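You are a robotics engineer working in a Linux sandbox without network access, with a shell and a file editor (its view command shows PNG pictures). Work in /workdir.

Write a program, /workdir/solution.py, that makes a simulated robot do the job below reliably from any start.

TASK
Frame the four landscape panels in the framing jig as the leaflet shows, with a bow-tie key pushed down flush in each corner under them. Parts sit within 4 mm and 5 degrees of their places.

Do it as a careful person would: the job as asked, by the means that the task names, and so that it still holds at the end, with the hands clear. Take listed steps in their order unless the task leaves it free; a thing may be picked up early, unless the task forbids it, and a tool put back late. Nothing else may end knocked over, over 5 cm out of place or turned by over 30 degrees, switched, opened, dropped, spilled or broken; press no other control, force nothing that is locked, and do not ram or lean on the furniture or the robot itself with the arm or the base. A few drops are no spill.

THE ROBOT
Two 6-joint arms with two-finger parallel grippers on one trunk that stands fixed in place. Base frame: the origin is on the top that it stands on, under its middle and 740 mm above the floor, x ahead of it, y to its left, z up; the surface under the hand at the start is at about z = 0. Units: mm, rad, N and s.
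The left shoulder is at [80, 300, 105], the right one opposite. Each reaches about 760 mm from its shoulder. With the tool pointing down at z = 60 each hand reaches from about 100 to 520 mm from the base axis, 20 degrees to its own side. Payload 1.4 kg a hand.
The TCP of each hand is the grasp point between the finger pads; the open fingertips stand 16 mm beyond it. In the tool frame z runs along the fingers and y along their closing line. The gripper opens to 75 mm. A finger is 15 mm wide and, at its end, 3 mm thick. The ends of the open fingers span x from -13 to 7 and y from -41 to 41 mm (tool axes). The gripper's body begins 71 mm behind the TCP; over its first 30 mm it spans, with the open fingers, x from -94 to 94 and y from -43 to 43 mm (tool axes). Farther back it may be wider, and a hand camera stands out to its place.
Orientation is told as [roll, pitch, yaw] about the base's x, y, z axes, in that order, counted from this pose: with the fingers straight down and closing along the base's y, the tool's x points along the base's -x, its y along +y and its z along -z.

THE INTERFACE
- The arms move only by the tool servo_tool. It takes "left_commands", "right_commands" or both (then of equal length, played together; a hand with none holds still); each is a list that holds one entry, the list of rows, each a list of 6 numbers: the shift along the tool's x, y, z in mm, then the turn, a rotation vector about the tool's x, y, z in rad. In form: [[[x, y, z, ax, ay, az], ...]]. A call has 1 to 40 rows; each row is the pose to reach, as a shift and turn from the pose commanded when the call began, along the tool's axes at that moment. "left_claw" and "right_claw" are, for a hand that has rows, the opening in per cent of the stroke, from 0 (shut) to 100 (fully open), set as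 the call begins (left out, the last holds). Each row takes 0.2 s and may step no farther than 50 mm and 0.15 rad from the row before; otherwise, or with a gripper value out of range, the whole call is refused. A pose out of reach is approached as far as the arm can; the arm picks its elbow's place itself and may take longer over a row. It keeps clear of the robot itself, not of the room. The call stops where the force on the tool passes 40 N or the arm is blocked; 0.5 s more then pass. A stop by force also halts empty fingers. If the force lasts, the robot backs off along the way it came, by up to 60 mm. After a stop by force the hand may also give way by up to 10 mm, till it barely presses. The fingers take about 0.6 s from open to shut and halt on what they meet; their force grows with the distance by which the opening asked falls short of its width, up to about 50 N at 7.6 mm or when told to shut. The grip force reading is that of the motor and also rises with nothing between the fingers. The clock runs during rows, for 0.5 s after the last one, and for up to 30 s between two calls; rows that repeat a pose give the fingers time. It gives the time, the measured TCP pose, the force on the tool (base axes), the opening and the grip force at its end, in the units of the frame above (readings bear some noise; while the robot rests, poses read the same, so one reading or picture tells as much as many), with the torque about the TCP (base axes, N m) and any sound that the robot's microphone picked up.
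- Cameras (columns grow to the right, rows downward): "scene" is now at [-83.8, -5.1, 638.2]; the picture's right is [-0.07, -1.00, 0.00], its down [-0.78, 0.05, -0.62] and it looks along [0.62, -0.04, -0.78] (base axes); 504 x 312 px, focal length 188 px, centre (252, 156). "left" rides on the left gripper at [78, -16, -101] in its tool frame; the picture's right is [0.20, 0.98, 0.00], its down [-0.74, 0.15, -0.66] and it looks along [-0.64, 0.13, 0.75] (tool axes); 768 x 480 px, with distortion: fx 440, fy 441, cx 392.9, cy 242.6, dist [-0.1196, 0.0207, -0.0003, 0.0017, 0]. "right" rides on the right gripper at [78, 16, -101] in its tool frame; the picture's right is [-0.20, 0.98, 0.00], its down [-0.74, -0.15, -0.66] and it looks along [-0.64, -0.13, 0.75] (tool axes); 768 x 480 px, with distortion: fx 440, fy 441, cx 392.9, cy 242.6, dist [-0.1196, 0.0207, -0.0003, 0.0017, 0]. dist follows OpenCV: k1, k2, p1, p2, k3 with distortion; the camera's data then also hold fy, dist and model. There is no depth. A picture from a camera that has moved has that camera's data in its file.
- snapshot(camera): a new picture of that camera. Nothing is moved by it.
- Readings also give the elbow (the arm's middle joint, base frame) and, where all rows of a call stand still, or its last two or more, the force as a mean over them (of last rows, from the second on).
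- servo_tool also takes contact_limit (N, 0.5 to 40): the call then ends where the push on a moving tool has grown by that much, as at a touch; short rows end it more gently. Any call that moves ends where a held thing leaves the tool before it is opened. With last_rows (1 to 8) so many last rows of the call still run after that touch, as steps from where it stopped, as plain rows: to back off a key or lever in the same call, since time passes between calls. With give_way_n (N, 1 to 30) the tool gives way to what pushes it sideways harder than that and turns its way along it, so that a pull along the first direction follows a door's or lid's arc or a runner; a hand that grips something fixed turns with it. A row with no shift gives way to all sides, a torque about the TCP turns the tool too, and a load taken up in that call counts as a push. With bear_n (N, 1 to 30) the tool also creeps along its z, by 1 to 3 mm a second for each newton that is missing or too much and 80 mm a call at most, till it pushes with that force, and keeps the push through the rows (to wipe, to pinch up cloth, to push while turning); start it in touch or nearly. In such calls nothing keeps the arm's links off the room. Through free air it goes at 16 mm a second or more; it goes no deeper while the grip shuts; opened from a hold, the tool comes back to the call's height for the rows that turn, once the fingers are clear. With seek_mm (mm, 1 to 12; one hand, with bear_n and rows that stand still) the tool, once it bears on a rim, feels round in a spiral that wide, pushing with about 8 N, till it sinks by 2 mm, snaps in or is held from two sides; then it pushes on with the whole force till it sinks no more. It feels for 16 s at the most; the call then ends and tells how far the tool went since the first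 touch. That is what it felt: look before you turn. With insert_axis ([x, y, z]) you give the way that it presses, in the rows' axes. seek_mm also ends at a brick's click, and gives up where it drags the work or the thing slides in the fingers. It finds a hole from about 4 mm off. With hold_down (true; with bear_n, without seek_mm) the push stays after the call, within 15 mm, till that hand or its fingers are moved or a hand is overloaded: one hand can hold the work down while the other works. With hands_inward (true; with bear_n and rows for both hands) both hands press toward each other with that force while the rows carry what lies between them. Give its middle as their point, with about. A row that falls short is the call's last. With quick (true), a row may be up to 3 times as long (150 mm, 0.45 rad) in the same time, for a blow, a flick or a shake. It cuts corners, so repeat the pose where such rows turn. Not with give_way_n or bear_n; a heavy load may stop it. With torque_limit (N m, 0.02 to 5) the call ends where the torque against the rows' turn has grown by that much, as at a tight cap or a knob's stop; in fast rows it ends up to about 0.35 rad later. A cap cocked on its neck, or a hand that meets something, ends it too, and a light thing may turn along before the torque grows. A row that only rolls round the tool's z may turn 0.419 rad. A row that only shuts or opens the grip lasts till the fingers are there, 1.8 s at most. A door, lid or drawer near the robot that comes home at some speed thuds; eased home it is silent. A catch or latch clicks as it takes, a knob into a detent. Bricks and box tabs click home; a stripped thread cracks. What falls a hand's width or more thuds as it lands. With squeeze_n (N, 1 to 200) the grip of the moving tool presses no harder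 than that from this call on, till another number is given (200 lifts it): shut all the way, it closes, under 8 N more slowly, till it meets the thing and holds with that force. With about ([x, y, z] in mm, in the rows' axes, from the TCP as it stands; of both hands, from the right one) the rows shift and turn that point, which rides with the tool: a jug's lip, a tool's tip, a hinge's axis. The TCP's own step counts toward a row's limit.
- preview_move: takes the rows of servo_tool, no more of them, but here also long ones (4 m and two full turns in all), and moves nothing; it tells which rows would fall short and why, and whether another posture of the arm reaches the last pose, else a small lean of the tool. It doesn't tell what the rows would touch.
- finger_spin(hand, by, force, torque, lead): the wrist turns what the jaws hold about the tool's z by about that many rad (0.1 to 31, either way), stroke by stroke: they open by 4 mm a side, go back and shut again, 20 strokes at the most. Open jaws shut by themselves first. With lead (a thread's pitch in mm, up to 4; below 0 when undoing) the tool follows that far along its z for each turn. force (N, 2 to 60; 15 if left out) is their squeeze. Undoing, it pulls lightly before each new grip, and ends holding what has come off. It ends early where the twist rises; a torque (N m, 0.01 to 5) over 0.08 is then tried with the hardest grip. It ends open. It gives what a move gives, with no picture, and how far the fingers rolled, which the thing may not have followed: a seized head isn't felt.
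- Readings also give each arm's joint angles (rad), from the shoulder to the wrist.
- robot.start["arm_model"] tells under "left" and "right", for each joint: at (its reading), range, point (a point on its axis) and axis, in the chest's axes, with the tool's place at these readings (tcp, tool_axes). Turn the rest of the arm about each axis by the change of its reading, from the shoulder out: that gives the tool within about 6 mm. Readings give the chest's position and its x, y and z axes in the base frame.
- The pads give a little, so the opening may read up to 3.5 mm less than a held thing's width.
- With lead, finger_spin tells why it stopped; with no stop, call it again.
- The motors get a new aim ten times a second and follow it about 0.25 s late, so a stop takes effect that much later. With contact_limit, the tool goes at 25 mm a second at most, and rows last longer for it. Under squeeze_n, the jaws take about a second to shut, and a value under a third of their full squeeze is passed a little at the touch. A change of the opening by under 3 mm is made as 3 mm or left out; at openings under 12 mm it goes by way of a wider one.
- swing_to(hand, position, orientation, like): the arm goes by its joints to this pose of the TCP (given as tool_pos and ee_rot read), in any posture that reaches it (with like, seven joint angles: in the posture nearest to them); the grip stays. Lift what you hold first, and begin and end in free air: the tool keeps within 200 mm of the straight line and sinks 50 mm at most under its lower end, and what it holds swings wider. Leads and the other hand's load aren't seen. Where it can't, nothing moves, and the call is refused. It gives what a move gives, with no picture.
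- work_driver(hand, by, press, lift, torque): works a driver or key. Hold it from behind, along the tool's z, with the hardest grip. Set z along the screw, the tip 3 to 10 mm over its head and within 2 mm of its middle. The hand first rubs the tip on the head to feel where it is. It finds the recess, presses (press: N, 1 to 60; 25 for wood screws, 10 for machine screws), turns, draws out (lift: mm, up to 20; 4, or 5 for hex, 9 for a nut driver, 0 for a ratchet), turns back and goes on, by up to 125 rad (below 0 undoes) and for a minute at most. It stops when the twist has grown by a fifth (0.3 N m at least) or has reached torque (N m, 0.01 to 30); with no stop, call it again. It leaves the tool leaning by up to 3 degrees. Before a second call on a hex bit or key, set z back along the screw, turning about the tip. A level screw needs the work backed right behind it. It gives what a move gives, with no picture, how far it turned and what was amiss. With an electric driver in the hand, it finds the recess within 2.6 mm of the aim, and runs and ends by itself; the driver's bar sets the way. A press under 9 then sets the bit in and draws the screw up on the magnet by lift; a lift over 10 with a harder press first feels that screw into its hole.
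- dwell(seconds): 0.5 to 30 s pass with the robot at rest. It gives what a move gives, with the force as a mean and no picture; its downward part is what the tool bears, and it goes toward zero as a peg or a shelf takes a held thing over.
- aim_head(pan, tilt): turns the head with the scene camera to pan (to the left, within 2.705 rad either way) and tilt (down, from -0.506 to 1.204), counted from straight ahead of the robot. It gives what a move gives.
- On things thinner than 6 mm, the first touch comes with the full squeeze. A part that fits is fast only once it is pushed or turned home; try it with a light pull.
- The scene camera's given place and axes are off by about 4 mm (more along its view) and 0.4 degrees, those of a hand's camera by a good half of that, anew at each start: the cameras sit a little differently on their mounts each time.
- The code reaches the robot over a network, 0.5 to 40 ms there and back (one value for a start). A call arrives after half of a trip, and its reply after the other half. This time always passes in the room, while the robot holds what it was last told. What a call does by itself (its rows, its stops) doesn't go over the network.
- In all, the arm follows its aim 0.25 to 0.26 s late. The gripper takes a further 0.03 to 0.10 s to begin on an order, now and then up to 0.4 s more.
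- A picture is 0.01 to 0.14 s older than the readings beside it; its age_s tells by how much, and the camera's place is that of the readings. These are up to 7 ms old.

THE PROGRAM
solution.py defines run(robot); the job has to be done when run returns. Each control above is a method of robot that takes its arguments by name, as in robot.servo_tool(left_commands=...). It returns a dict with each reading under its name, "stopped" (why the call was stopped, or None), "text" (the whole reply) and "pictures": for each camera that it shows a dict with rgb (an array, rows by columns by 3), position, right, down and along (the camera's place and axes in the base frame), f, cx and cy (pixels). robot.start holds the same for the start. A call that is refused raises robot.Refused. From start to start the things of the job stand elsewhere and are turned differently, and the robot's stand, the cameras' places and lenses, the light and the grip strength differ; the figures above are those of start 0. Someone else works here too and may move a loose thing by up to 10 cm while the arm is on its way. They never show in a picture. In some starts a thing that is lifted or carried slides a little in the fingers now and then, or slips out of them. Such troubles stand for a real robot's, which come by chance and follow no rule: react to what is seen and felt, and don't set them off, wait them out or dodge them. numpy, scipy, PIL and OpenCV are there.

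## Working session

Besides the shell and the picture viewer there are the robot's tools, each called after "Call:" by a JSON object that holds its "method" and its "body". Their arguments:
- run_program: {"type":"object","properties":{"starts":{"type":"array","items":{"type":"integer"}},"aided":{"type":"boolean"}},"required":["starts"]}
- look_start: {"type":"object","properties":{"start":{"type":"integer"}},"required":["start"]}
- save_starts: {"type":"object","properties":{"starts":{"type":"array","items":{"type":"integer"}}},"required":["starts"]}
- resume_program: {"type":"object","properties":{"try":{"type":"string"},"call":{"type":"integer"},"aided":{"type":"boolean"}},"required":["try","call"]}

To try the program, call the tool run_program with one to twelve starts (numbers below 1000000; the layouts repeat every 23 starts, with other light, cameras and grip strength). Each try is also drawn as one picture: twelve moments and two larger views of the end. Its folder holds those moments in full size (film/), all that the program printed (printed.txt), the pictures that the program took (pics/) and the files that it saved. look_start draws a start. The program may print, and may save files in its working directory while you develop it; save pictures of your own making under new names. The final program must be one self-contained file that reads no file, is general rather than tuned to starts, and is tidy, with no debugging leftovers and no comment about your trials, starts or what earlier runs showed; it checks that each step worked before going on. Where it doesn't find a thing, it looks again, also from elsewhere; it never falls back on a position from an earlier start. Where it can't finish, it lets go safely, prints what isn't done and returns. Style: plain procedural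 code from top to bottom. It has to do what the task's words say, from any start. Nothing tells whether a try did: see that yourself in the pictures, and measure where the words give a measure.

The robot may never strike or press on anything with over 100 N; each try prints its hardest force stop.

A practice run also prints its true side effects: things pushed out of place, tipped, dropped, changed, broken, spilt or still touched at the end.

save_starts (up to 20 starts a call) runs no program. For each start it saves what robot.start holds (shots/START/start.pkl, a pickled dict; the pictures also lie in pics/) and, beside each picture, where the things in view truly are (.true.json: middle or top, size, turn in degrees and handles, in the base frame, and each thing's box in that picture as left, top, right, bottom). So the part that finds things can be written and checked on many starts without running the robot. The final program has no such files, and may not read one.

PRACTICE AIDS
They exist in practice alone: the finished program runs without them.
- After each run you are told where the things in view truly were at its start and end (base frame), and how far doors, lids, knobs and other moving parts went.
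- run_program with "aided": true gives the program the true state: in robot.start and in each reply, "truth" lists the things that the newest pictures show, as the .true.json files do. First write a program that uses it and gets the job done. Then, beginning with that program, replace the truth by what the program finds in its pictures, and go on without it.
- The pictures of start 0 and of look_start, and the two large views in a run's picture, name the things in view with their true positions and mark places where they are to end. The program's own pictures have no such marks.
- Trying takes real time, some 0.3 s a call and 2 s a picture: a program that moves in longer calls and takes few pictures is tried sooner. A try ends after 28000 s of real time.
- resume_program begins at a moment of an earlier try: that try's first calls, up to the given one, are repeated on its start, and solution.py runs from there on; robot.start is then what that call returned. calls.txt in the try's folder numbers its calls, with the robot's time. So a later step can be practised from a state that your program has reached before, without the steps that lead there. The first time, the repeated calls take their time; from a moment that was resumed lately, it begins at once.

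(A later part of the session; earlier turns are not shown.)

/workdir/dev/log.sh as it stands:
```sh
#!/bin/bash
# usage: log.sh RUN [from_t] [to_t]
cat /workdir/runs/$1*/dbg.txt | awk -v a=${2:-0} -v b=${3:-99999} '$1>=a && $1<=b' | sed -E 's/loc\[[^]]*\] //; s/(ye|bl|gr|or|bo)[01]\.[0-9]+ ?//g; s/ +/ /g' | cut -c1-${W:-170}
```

```bash
cd /workdir; dev/log.sh 018_start28 110 | grep -v "look [0-9]* . [a-z0-9. ]*$" | head -100
```

```text
 112.6 ease [1.0 0.0 1.5 0.1 -0.3 0.1] aim [0.0 -1.0 1.5 0.0 -0.0 -0.0] F [-1.8 -1.4 -1. ]
 115.0 ease [0.4 -0.0 1.2 0.2 -0.0 0.2] aim [0.0 -1.0 -1.5 -0.0 0.0 -0.0] F [ 1.2 0.8 -0.2]
 116.3 look 55 r ji0.76 lo0.90 | off[0.8 0.2 1.1 0.0 -0.1 0.0]
 120.2 ease [1.2 0.6 2.2 0.2 -0.1 -0.1] aim [0.0 -1.0 1.5 -0.0 0.0 -0.0] F [-0.9 -0.7 -2.6]
 122.5 ease [-0.4 0.4 1.4 0.3 -0.1 0.1] aim [0.0 -1.0 -1.5 0.0 0.0 -0.0] F [ 0.7 -0.4 0.8]
 123.8 look 60 r ji0.77 lo0.92 | off[-0.2 0.2 1.2 -0.0 -0.1 0.0]
 126.6 look 63 r ji0.84 lo0.84 lo0.93 | off[-0.3 0.3 1.3 -0.0 -0.2 -0.0]
 126.6 DONE long call 63
 126.6 PLAN long [300. 88.] right final [ 394. -150.] pitch 17 cost 0.3 open 27.8
 141.5 look 74 r ji0.85 sh0.93 | held 0.93
 141.5 picked w 9.5 grip err [-0.6 0.2 1.8 -0.5 -0.3 0.2]
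 145.4 look 76 r ji0.85 lo0.89 | held 0.92 off[-0.1 -0.2 53.7 -0.0 0.9 -0.1]
 153.7 look 80 r ji0.90 lo0.91 | held 0.87 off[-0.4 1.4 21.2 0.0 -0.0 -0.3]
 155.3 look 82 r ji0.86 lo0.89 | held 0.92 off[-1.5 2.8 3.9 -0.1 -0.1 -0.1]
 158.1 ease [-1.9 -0.7 2.0 -0.0 0.1 -0.2] aim [-0.0 -1.0 1.5 0.0 0.0 -0.0] F [-0.2 0.1 -1.4]
 160.5 ease [-0.8 -0.5 0.7 0.1 -0.0 -0.1] aim [-0.0 -1.0 -1.5 -0.0 -0.0 -0.0] F [-0.3 0.5 -2. ]
 161.8 look 86 r ji0.87 lo0.84 | off[0.0 0.3 0.5 0.3 -0.1 0.0]
 164.7 look 89 r ji0.85 lo0.90 lo0.88 | off[0.2 0.3 0.4 0.5 -0.1 0.0]
 164.7 DONE long call 89
 164.7 PLAN short [420. 242.] left final [319. -31.] pitch 17 cost 0.5 open 27.8
 185.7 look 100 l ji0.92 | held 0.91
 185.7 picked w 9.5 grip err [-0.3 0.2 -0.4 -0.5 -0.1 -0.0]
 189.3 look 102 l lo0.97 | held 0.91 off[2.3 0.5 55.1 -0.2 -0.6 -0.5]
 197.2 look 106 l lo0.97 | held 0.91 off[0.5 -1.8 43.7 -0.2 0.0 -0.2]
 201.9 ease [-0.9 1.4 4.7 0.6 0.4 0.1] aim [0.0 -0.0 3.0 -0.0 0.0 0.0] F [-1.3 2.1 -1.4]
 201.9 look 109 l lo0.94 | held 0.91 off[-0.7 1.0 4.7 0.6 0.3 0.0]
 204.5 ease [-0.8 0.3 3.5 0.6 0.2 0.2] aim [0.0 -1.0 1.5 0.0 0.0 0.0] F [-1.3 1.3 -2.9]
 207.1 ease [-1.0 0.2 1.6 0.7 0.2 0.2] aim [0.0 -1.0 -1.5 -0.0 0.0 0.0] F [ 1.1 -4.5 -0.5]
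 208.4 look 113 l sh0.94 lo0.94 | off[-1.1 0.8 0.9 0.9 -0.1 -0.0]
 212.3 ease [-0.9 0.3 1.0 0.3 -0.1 0.1] aim [0.0 -1.0 1.5 0.0 0.0 0.0] F [ 0.4 -0.7 -1.9]
 214.4 ease [-1.1 0.2 1.4 0.6 0.1 0.2] aim [0.0 -1.0 -1.5 -0.0 0.0 0.0] F [-0.7 -0.9 -0.7]
 215.8 look 118 l sh0.92 lo0.95 | off[-1.1 0.9 0.9 0.9 -0.1 0.0]
 220.0 ease [-2.1 0.6 1.5 0.7 0.2 0.3] aim [-0.0 -1.0 1.5 -0.0 0.0 0.0] F [ 1.3 -2.2 -0.7]
 222.3 ease [-2.2 0.4 1.0 0.8 0.2 0.4] aim [-0.0 -1.0 -1.5 -0.0 0.0 0.0] F [-1.6 1.3 -0.2]
 223.7 look 123 l sh0.92 lo0.96 | off[-2.2 0.5 0.7 1.0 -0.1 0.1]
 227.9 ease [-1.7 0.3 2.2 0.6 -0.1 0.3] aim [-0.0 -1.0 1.5 -0.0 -0.0 0.0] F [-1. 0.6 -1.4]
 230.2 ease [-1.5 0.6 1.9 0.7 0.1 0.2] aim [0.0 -1.0 -1.5 -0.0 0.0 0.0] F [ 1.8 -5.2 0.7]
 232.0 look 128 l sh0.93 lo0.94 | off[-1.5 0.9 0.9 0.9 -0.0 0.2]
 237.7 look 133 l sh0.94 lo0.93 | off[-1.5 0.9 0.7 1.1 0.0 0.2]
 237.7 DONE short call 133
 237.7 PLAN short [ 417. -549.] right final [ 320. -270.] pitch 0 cost 2.9 open 27.8
 265.1 look 147 r ji0.91 | held 0.86
 265.1 picked w 9.2 grip err [-0.7 0.3 2.3 -0.8 -0.1 -0.3]
 268.9 look 150 r lo0.97 | held 0.85 off[1.6 3.5 52.9 0.4 -0.4 -0.1]
 276.8 look 154 r lo0.97 | held 0.87 off[1.5 -2.7 43.4 -0.3 -0.1 0.1]
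 279.6 look 156 r lo0.97 | held 0.86 off[-0.0 -2.5 44.7 0.1 -0.1 0.2]
 284.6 ease [-0.2 1.2 3.0 0.3 0.1 0.0] aim [0.0 0.0 3.0 -0.0 0.0 0.0] F [-0.5 0.7 -1. ]
 284.6 look 159 r lo0.96 | held 0.89 off[-0.5 0.1 3.0 0.6 0.3 -0.1]
 287.2 ease [-0.4 -0.4 2.2 0.3 0.2 -0.2] aim [-0.0 -1.0 1.5 0.0 -0.0 0.0] F [-2.3 0.1 -2. ]
 289.6 ease [0.7 0.2 1.2 0.2 -0.2 0.0] aim [-0.0 -1.0 -1.5 0.0 -0.0 -0.0] F [3.1 0.4 1.5]
 290.9 look 163 r sh0.78 lo0.95 | off[0.7 0.0 1.0 0.6 0.2 0.0]
 295.1 ease [0.6 -0.6 1.0 -0.1 0.1 -0.2] aim [-0.0 -1.0 1.5 -0.0 -0.0 -0.0] F [2.2 0.3 0.1]
 297.3 ease [0.2 -0.8 0.6 -0.0 0.1 -0.2] aim [-0.0 -1.0 -1.5 -0.0 0.0 -0.0] F [0.5 0.6 1.1]
 298.6 look 168 r sh0.80 lo0.96 | off[-0.3 -0.1 0.8 0.7 0.2 -0.1]
 301.3 look 171 r sh0.86 lo0.95 | off[-0.6 0.4 0.8 0.7 0.2 0.0]
 301.3 DONE short call 171
 301.3 PLAN key [ 157. -552.] right final [ 252. -264.] pitch 0 cost 0.2 open 42
 321.2 look 184 r | held 0.62
 321.2 picked w 22.7 grip err [-0.4 1.0 0.6 -0.6 -0.2 0.2]
 325.3 look 186 r ji0.76 lo0.93 sh0.90 sh0.96 lo0.90 | held 0.56 off[-1.6 -0.4 55.4 -1.4 0.1 -0.5]
 331.6 look 189 r ji0.63 lo0.89 sh0.93 sh0.71 lo0.92 | held 0.77 off[-0.8 1.4 20.8 12.2 -0.0 -0.2]
 339.7 look 193 r ji0.68 lo0.87 sh0.93 sh0.69 lo0.90 | held 0.76 off[-0.9 3.3 21.1 11.3 -0.3 -0.1]
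 347.7 look 197 r ji0.65 lo0.88 sh0.92 sh0.77 lo0.92 | held 0.76 off[-0.2 3.9 21.1 11.3 -0.2 -0.0]
 355.8 look 201 r ji0.70 lo0.89 sh0.92 sh0.73 lo0.91 | held 0.75 off[-0.3 3.9 21.6 11.7 -0.3 -0.4]
 363.8 look 205 r ji0.66 lo0.89 sh0.90 sh0.75 lo0.92 | held 0.80 off[-0.2 2.3 21.0 11.4 -0.3 -0.2]
 366.7 ease [-0.8 2.5 15.2 11.5 -0.1 0.0] aim [-0.6 2.2 14.6 11.5 -0.0 -0.0] F [-0.3 0.9 -0.9]
 369.3 ease [0.4 -0.8 14.1 11.5 -0.2 0.0] aim [-0.6 -1.3 13.1 11.5 -0.0 -0.0] F [-0.1 -0.4 -0.2]
 372.6 ease [-0.3 -1.2 11.4 -0.2 -0.1 0.2] aim [-0.6 -0.1 7.2 0.0 0.0 -0.0] F [0.7 0.1 2.9]
 372.6 look 209 r ji0.73 lo0.84 sh0.79 sh0.80 | held 0.56 off[0.1 -1.4 11.3 -1.1 -0.2 0.1]
 387.7 ease [11.2 6.7 8.0 1.6 -2.8 0.0] F [1. 1.4 9.3]
 389.6 ease [11.7 6.4 7.3 1.8 -2.7 0.3] F [ 1.8 1.4 20.2]
 391.6 ease [12.0 6.0 7.6 1.8 -2.8 0.2] F [ 1.5 1.6 11.9]
 394.3 look 222 r ji0.78 lo0.86 sh0.90 lo0.93 | off[-0.7 0.7 0.7 0.0 0.0 0.0]
 394.3 DONE key call 222
 394.3 PLAN key [217. 333.] left final [251. -38.] pitch 9 cost 1.1 open 42
 422.7 look 236 l ke0.74 | held 0.62
 422.7 picked w 22.7 grip err [0.1 -0.9 0.3 0.4 -0.1 -0.0]
 426.4 look 238 l ji0.80 lo0.91 sh0.88 sh0.91 lo0.91 | held 0.64 off[0.7 -2.5 53.4 -0.3 -0.0 -0.2]
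 435.5 look 242 l sh0.93 sh0.90 lo0.90 | held 0.58 off[-1.0 2.7 19.7 13.2 0.8 0.2]
 443.8 look 246 l ji0.85 lo0.92 sh0.92 sh0.87 lo0.92 | held 0.61 off[1.6 4.5 22.1 12.4 -0.5 0.3]
 451.9 look 250 l ji0.82 lo0.93 sh0.94 sh0.87 lo0.92 | held 0.63 off[0.9 3.1 21.1 11.5 -0.1 0.2]
 457.5 look 253 l ji0.85 lo0.94 sh0.95 sh0.86 lo0.92 | held 0.64 off[-0.4 3.2 21.1 11.4 0.1 -0.1]
 465.5 look 257 l ji0.84 lo0.94 sh0.94 sh0.89 lo0.92 | held 0.63 off[0.8 2.8 20.9 11.5 0.0 0.1]
 468.6 ease [-0.8 1.2 15.6 11.3 0.0 -0.1] aim [0.2 2.7 14.7 11.5 -0.0 -0.0] F [-0.9 0.1 0. ]
 471.1 ease [0.1 1.3 15.1 12.0 0.1 0.1] aim [0.2 -0.8 13.2 11.5 -0.0 -0.0] F [ 2.8 -5. 2.3]
 474.5 ease [0.6 -1.5 13.6 0.4 0.0 -0.2] aim [0.2 0.3 7.3 0.0 0.0 -0.0] F [-3.3 4.2 -0.9]
 474.5 look 261 l ji0.77 lo0.92 sh0.84 sh0.83 lo0.84 | held 0.49 off[1.5 -1.1 13.6 0.1 0.2 -0.4]
 484.7 look 266 l ji0.82 lo0.92 sh0.94 sh0.88 lo0.92 | held 0.62 off[0.0 2.8 20.3 11.3 0.2 0.1]
 487.8 ease [0.7 3.2 15.4 11.8 -0.1 -0.2] aim [0.3 2.7 14.7 11.5 -0.0 -0.0] F [-0.5 1.6 -0.3]
 490.4 ease [1.5 2.5 14.3 11.8 -0.2 -0.4] aim [0.3 -0.8 13.2 11.5 -0.0 -0.0] F [ 2.3 -2.5 0.9]
 493.7 ease [1.3 -0.3 13.2 0.5 0.1 -0.3] aim [0.3 0.3 7.3 -0.0 -0.0 0.0] F [ 0.5 -1.4 1.3]
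 493.7 look 270 l ji0.76 lo0.87 sh0.86 sh0.85 lo0.85 | held 0.52 off[1.0 0.6 13.4 0.2 0.1 -0.3]
 503.7 look 275 l ji0.83 lo0.93 sh0.93 sh0.79 lo0.92 | held 0.61 off[-0.4 1.9 20.9 11.2 0.1 0.1]
 511.9 look 279 l ji0.85 lo0.93 sh0.93 lo0.91 | held 0.62 off[1.2 3.4 21.2 11.9 -0.2 -0.1]
 520.2 look 283 l ji0.84 lo0.93 sh0.95 lo0.92 | held 0.64 off[0.7 2.3 22.4 11.6 0.0 0.2]
 523.4 ease [0.9 2.9 15.8 11.8 -0.1 0.2] aim [0.3 2.7 14.8 11.5 0.0 0.0] F [ 0.1 1.4 -0.6]
 525.9 ease [0.2 2.4 14.9 12.2 -0.1 0.4] aim [0.3 -0.8 13.3 11.5 0.0 0.0] F [-1.1 1.8 -0.7]
 529.3 ease [1.1 0.6 13.4 0.6 0.0 0.0] aim [0.3 0.3 7.4 -0.0 -0.0 0.0] F [-1.4 0.9 -0.1]
 529.3 look 287 l ji0.78 lo0.91 sh0.87 sh0.79 lo0.85 | held 0.51 off[1.3 0.9 12.9 -1.8 0.1 -0.3]
 539.3 look 292 l ji0.86 lo0.92 sh0.92 lo0.94 | held 0.63 off[0.5 1.8 22.9 12.9 -0.2 -0.2]
```

```bash
cd /workdir && ls && wc -l src/*.py && cat build.sh && cat src/s1_geom.py
```

```text
build.sh
dev
pics
runs
shots
solution.py
src
start0
tab.py
  169 src/dbg.py
  305 src/s1_geom.py
  247 src/s2_vis.py
  255 src/s3_world.py
  232 src/s4_move.py
  149 src/s5_plan.py
  159 src/s6_find.py
  128 src/s7_hands.py
  174 src/s8_task.py
 1818 total
#!/bin/bash
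cd /workdir; cat src/s[1-9]_*.py > /tmp/core.py
if [ "$1" = final ]; then cp /tmp/core.py solution.py; else cat /tmp/core.py src/dbg.py $@ > solution.py; fi
python3 -c "exec(open('/workdir/solution.py').read())" && wc -l solution.py
"""Frame four landscape panels: rails into the jig, bow-tie keys into the corners, panels onto the pegs.

Parts are found by fitting their known shapes to the pictures. The same fits calibrate the arms and
steer every pick and placement. Units are mm and rad; a pose is a 4 x 4 matrix in the base frame.
"""
import itertools

import numpy as np
from PIL import Image, ImageDraw
from scipy import ndimage
from scipy.spatial import ConvexHull
from scipy.spatial.transform import Rotation

# ---------------------------------------------------------------- poses

UP = np.array([0.0, 0.0, 1.0])
DOWNWARD = np.diag([-1.0, 1.0, -1.0])


def turn(vector):
    angle = np.linalg.norm(vector)
    x, y, z = np.asarray(vector) / (angle + 1e-30)
    cross = np.array([[0, -z, y], [z, 0, -x], [-y, x, 0]])
    return np.eye(3) + np.sin(angle) * cross + (1 - np.cos(angle)) * cross @ cross


def turn_of(matrix):
    return Rotation.from_matrix(matrix[:3, :3]).as_rotvec()


def pose(position=(0, 0, 0), rotation=np.eye(3)):
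    result = np.eye(4)
    result[:3, :3], result[:3, 3] = rotation, position
    return result


def level(x, y, z, yaw=0.0):
    return pose([x, y, z], turn(UP * yaw))


def inverse(frame):
    return pose(-frame[:3, :3].T @ frame[:3, 3], frame[:3, :3].T)


def apply(frame, points):
    return np.asarray(points) @ frame[:3, :3].T + frame[:3, 3]


def yaw_of(frame):
    return np.arctan2(frame[1, 0] - frame[0, 1], frame[0, 0] + frame[1, 1])


def tilt_of(frame):
    return np.arccos(np.clip(frame[2, 2], -1, 1))


def wrap(angle):
    return (angle + np.pi) % (2 * np.pi) - np.pi


def moved(frame, shift=(0, 0, 0), twist=(0, 0, 0), about=None):
    """The frame turned about a point (its own origin if none is given) and shifted, in base axes."""
    about = frame[:3, 3] if about is None else about
    rotation = turn(twist)
    return pose(about + shift - rotation @ about, rotation) @ frame


def change(start, end):
    """The shift and twist that take one frame to another."""
    return np.r_[end[:3, 3] - start[:3, 3], turn_of(end[:3, :3] @ start[:3, :3].T)]


def distance(a, b):
    return np.linalg.norm(a[:3, 3] - b[:3, 3])


# ---------------------------------------------------------------- arm kinematics

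SIDE = {'left': 1, 'right': -1}
JOINT_LOW = np.array([-2.583, -1.536, 0.035, -1.536, 0.035, -2.059])
JOINT_HIGH = np.array([3.019, 2.059, 3.054, 1.536, 3.107, 2.059])


def arm_base(hand):
    return np.array([60.0, 300 * SIDE[hand], 0])


def chain(hand, joints):
    """The tool pose, and a point and the direction of every joint axis."""
    side = SIDE[hand]
    points = arm_base(hand) + [[0, 0, 0], [20, 0, 105], [20, 0, 369], [-40, 0, 614], [-40, 0, 688], [-40, 0, 688]]
    axes = np.array([[0, 0, -side], [0, 1, 0], [0, 1, 0], [0, 1, 0], [-side, 0, 0], [0, 1, 0.0]])
    frame = np.eye(4)
    for i, angle in enumerate(joints):
        rotation = turn(axes[i] * angle)
        step = pose(points[i] - rotation @ points[i], rotation)
        points[i], axes[i] = apply(frame, points[i]), frame[:3, :3] @ axes[i]
        frame = frame @ step
    return frame @ pose([64, 133.7 * side, 688], [[1, 0, 0], [0, 0, -side], [0, side, 0]]), points, axes


def forward(hand, joints):
    return chain(hand, joints)[0]


def wrist_of(tool):
    return apply(tool, [-44, 0, -166.3])


def joints_for(hand, tool):
    """Joint angles for a tool pose, or None if it is beyond reach."""
    side, x_axis, z_axis = SIDE[hand], tool[:3, 0], tool[:3, 2]
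    wrist = wrist_of(tool) - arm_base(hand)
    azimuth = np.arctan2(wrist[1], wrist[0])
    outward = np.array([np.cos(azimuth), np.sin(azimuth), 0])
    swing = np.arccos(np.clip(-side * (z_axis[1] * outward[0] - z_axis[0] * outward[1]), -1, 1))
    slope = np.arctan2(z_axis @ outward, z_axis[2]) % (2 * np.pi)
    out, high = np.hypot(*wrist[:2]) - 20 - 74 * np.sin(slope), wrist[2] - 105 - 74 * np.cos(slope)
    upper, lower = 264, np.hypot(60, 245)
    cosine = (out ** 2 + high ** 2 - upper ** 2 - lower ** 2) / (2 * upper * lower)
    if abs(cosine) > 1:
        return None
    bend = np.arccos(cosine)
    shoulder = np.arctan2(out, high) - np.arctan2(lower * np.sin(bend), upper + lower * cosine)
    elbow = bend + np.arctan2(60, 245)
    hinge = np.cos(slope) * outward - np.sin(slope) * UP
    roll = -side * np.arctan2(-hinge @ tool[:3, 1], hinge @ x_axis)
    return np.array([-side * azimuth, shoulder, elbow, slope - shoulder - elbow, swing, roll])


def reserve(hand, tool):
    """How far the pose is from a joint limit or a stretched elbow; negative when out of reach."""
    joints = joints_for(hand, tool)
    if joints is None:
        return -1.0
    return min((joints - JOINT_LOW).min(), (JOINT_HIGH - joints).min(), (joints[2] - 0.45) / 2)


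def tool_pose(position, yaw, pitch=0.0):
    return pose(position, turn(UP * yaw) @ turn([0, pitch, 0]) @ DOWNWARD)


# ---------------------------------------------------------------- shapes

PLATE_TOP, BOARD_TOP, LEDGE_TOP, RAIL_TOP, PANEL_TOP, KEY_TOP = 13.6, 9.0, 18.0, 36.0, 24.0, 15.0
RAIL_HALF = {'long': 143.0, 'short': 98.0}
WALL, NOTCH_AT = 9.8, 43.6
FINGER_TIP = 15.0
PANEL_ORDER = ('green', 'yellow', 'orange', 'blue')
PANEL_PITCH = 62.0
SUPPORTS = ('jig', 'board')
PATCHES = {  # place along the panel, half width and colour of each patch of its picture
    'green': [(-64, 22, (50, 105, 52)), (-26, 22, (95, 155, 68)), (14, 22, (180, 212, 150)), (66, 22, (180, 210, 152))],
    'yellow': [(-68, 22, (150, 130, 40)), (-30, 22, (210, 168, 40)), (52, 7, (215, 115, 55)), (24, 22, (235, 224, 145))],
    'orange': [(-62, 22, (135, 50, 35)), (-10, 22, (212, 122, 50)), (42, 7, (165, 48, 45)), (67, 22, (228, 180, 135))],
    'blue': [(-68, 22, (58, 86, 148)), (-40, 22, (103, 153, 208)), (0, 12, (226, 232, 240)), (66, 22, (168, 196, 224))],
}
RAIL_COLOUR, BLOCK_COLOUR = (138, 93, 45), (195, 160, 118)
PLATE_COLOUR, BOARD_COLOUR, KEY_COLOUR = (68, 70, 74), (72, 96, 84), (22, 22, 22)


def ring_of(points):
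    return list(zip(points, np.roll(points, -1, axis=0)))


def lifted(outline, z):
    return np.c_[np.array(outline, float), np.full(len(outline), z)]


def prism(outline, low, high):
    return np.r_[lifted(outline, low), lifted(outline, high)]


def prism_edges(corners):
    low, high = np.split(corners, 2)
    return ring_of(low) + ring_of(high) + list(zip(low, high))


def box(x, y, low, high):
    return prism([(x, y), (-x, y), (-x, -y), (x, -y)], low, high)


def planes_of(solids):
    """Face equations of convex solids, padded to one array."""
    faces = [np.unique(ConvexHull(solid).equations.round(5), axis=0) for solid in solids]
    most = max(map(len, faces))
    return np.array([face[np.arange(most) % len(face)] for face in faces])


def placed_planes(shape, frame):
    return shape['planes'] @ inverse(frame)


def gap_to(planes, points):
    """Roughly the distance of each point from the nearest solid; negative inside."""
    return (planes[..., :3] @ points.T + planes[..., 3:]).max(1).min(0)


def hidden(planes, eye, points, slack=0.25):
    """Which points are hidden from the eye by one of the solids."""
    at_eye = (planes[..., :3] @ eye + planes[..., 3] + slack)[..., None]
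    at_point = planes[..., :3] @ points.T + planes[..., 3:] + slack
    share = at_eye / np.where(at_eye == at_point, 1e-9, at_eye - at_point)
    enter = np.where(at_eye > 0, np.where(at_point > 0, 2, share), 0).max(1)
    leave = np.where((at_eye <= 0) & (at_point > 0), share, 1).min(1)
    return (enter < leave).any(0)


def scatter(corners, count, margin=0.0):
    low, high = corners.min(0) - margin, corners.max(0) + margin
    return low + (high - low) * (np.arange(1, count + 1)[:, None] * [0.8191725, 0.6710436, 0.5497005] % 1)


def make_shape(solids, edges, paint, margin):
    """Solids and edges, points of known colour, and points just outside that should not have it."""
    planes, corners = planes_of(solids), np.vstack(solids)
    inside = np.vstack([points for points, _ in paint])
    tint = np.concatenate([np.full(len(points), i) for i, (points, _) in enumerate(paint)])
    around = scatter(corners, 20000, margin)
    gap = gap_to(planes, around)
    around = around[(gap > margin / 5) & (gap < margin) & (around[:, 2] > 0) & (around[:, 2] < corners[:, 2].max())][:300]
    nearest = np.linalg.norm(around[:, None] - inside, axis=2).argmin(1)
    return dict(solids=solids, planes=planes, corners=corners, edges=np.array(edges, float), inside=inside, around=around,
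                colours=[colour for _, colour in paint], inside_tint=tint, around_tint=tint[nearest])


def filling(solids, count):
    points = scatter(np.vstack(solids), 20000)
    return points[gap_to(planes_of(solids), points) < -0.3][:count]


def rim(x, y, z, count):
    points = scatter(box(x - 2, y - 2, z, z), 10 * count)
    return points[(abs(points[:, 0]) > x - 14) | (abs(points[:, 1]) > y - 14)][:count]


def jig_shape():
    profile = [(0, PLATE_TOP), (11.5, PLATE_TOP), (11.5, 26), (2.4, 26), (0, 20)]
    blocks = []
    for sx, sy in itertools.product((1, -1), repeat=2):
        blocks.append(np.array([(sx * x, sy * (99.3 + out), z) for x in (103.4, 139.5) for out, z in profile]))
        blocks.append(np.array([(sx * (144.3 + out), sy * y, z) for y in (58.4, 94.5) for out, z in profile]))
    plate = box(162, 117, 0, PLATE_TOP)
    edges = ring_of(plate[4:]) + [edge for block in blocks for edge in prism_edges(block)]
    dark = rim(162, 117, PLATE_TOP, 300)
    dark = dark[gap_to(planes_of(blocks), dark) > 5][:120]
    wood = np.vstack([filling([block], 14) for block in blocks])
    return make_shape([plate] + blocks, edges, [(dark, PLATE_COLOUR), (wood, BLOCK_COLOUR)], 10)


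def board_shape():
    slab = box(145, 155, 0, BOARD_TOP)
    return make_shape([slab], ring_of(slab[4:]), [(rim(145, 155, BOARD_TOP, 200), BOARD_COLOUR)], 12)


def rail_shape(half):
    """A mitred rail along x: the wall at y = -24, the ledge inward of it, half a bow-tie notch at each end."""
    def notch(end):
        steps = [(-4.5, 0), (-7.47, 12.25), (7.47, 12.25), (4.5, 0)]
        return [(end * (half - (NOTCH_AT + along + deep) / 2 ** 0.5), -24 + (NOTCH_AT + along - deep) / 2 ** 0.5)
                for along, deep in steps]
    inner, right, left = WALL - 24, notch(1), notch(-1)
    wall = [(half, -24), (half - WALL, inner), (WALL - half, inner), (-half, -24)]
    foot = [(half, -24), (half - 48, 24), (48 - half, 24), (-half, -24)]
    ledge = [wall[1]] + right + foot[1:3] + left[::-1] + [wall[2]]
    edges = ring_of(lifted(wall, RAIL_TOP)) + ring_of(lifted(ledge, LEDGE_TOP)) + ring_of(lifted(foot, 0))
    for outline, low, high in [(wall[::3], 0, RAIL_TOP), (wall[1:3], LEDGE_TOP, RAIL_TOP),
                               (foot[1:3], 0, LEDGE_TOP), (right + left, 3, LEDGE_TOP)]:
        edges += list(zip(lifted(outline, low), lifted(outline, high)))
    parts = [[(right[1][0], inner), right[1], right[2], (right[2][0], 24), (left[2][0], 24), left[2], left[1], (left[1][0], inner)]]
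    for cut, near, far in ((right, wall[1], foot[1]), (left, wall[2], foot[2])):
        parts += [[near, cut[0], cut[1], (cut[1][0], inner)], [cut[2], cut[3], far, (cut[2][0], 24)]]
    solids = [prism(wall, 0, RAIL_TOP), prism(foot, 0, 3)] + [prism(part, 0, LEDGE_TOP) for part in parts]
    return make_shape(solids, edges, [(filling(solids, 200), RAIL_COLOUR)], 8)


def key_shape():
    outline = [(12, 7), (0, 4.1), (-12, 7), (-12, -7), (0, -4.1), (12, -7)]
    solids = [prism(outline[1:5], 0, KEY_TOP), prism(outline[4:] + outline[:2], 0, KEY_TOP)]
    return make_shape(solids, prism_edges(prism(outline, 0, KEY_TOP)), [(filling(solids, 150), KEY_COLOUR)], 5)


def panel_shape(patches):
    """A panel along y, with its sun toward +y."""
    slab = box(25, 76, 0, PANEL_TOP)
    paint = [(scatter(box(half, 7, PANEL_TOP, PANEL_TOP), 2 * half + 6) + [0, y, 0], colour) for y, half, colour in patches]
    return make_shape([slab], prism_edges(slab), paint, 8)


def finger_solids(width):
    """Both fingers in the tool frame at this opening, each in three tapering pieces."""
    sections = [(14, 6.1, -5.8, -0.15, 2.85), (-12.7, 6.2, -29.4, 0.7, 7.6), (-55, 6.4, -65.5, 3.4, 25.2), (-80, 6.4, -94, 3.4, 26)]
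    solids = []
    for side in (1, -1):
        cuts = np.array([[(front, inner, z), (front, outer, z), (back, inner + 3, z), (back, inner, z)]
                         for z, front, back, inner, outer in sections])
        cuts[..., 1] = side * (cuts[..., 1] + width / 2)
        solids += [cuts[i:i + 2].reshape(-1, 3) for i in range(3)]
    return solids


SHAPES = dict(jig=jig_shape(), board=board_shape(), key=key_shape(),
              **{kind: rail_shape(half) for kind, half in RAIL_HALF.items()},
              **{kind: panel_shape(patches) for kind, patches in PATCHES.items()})
```

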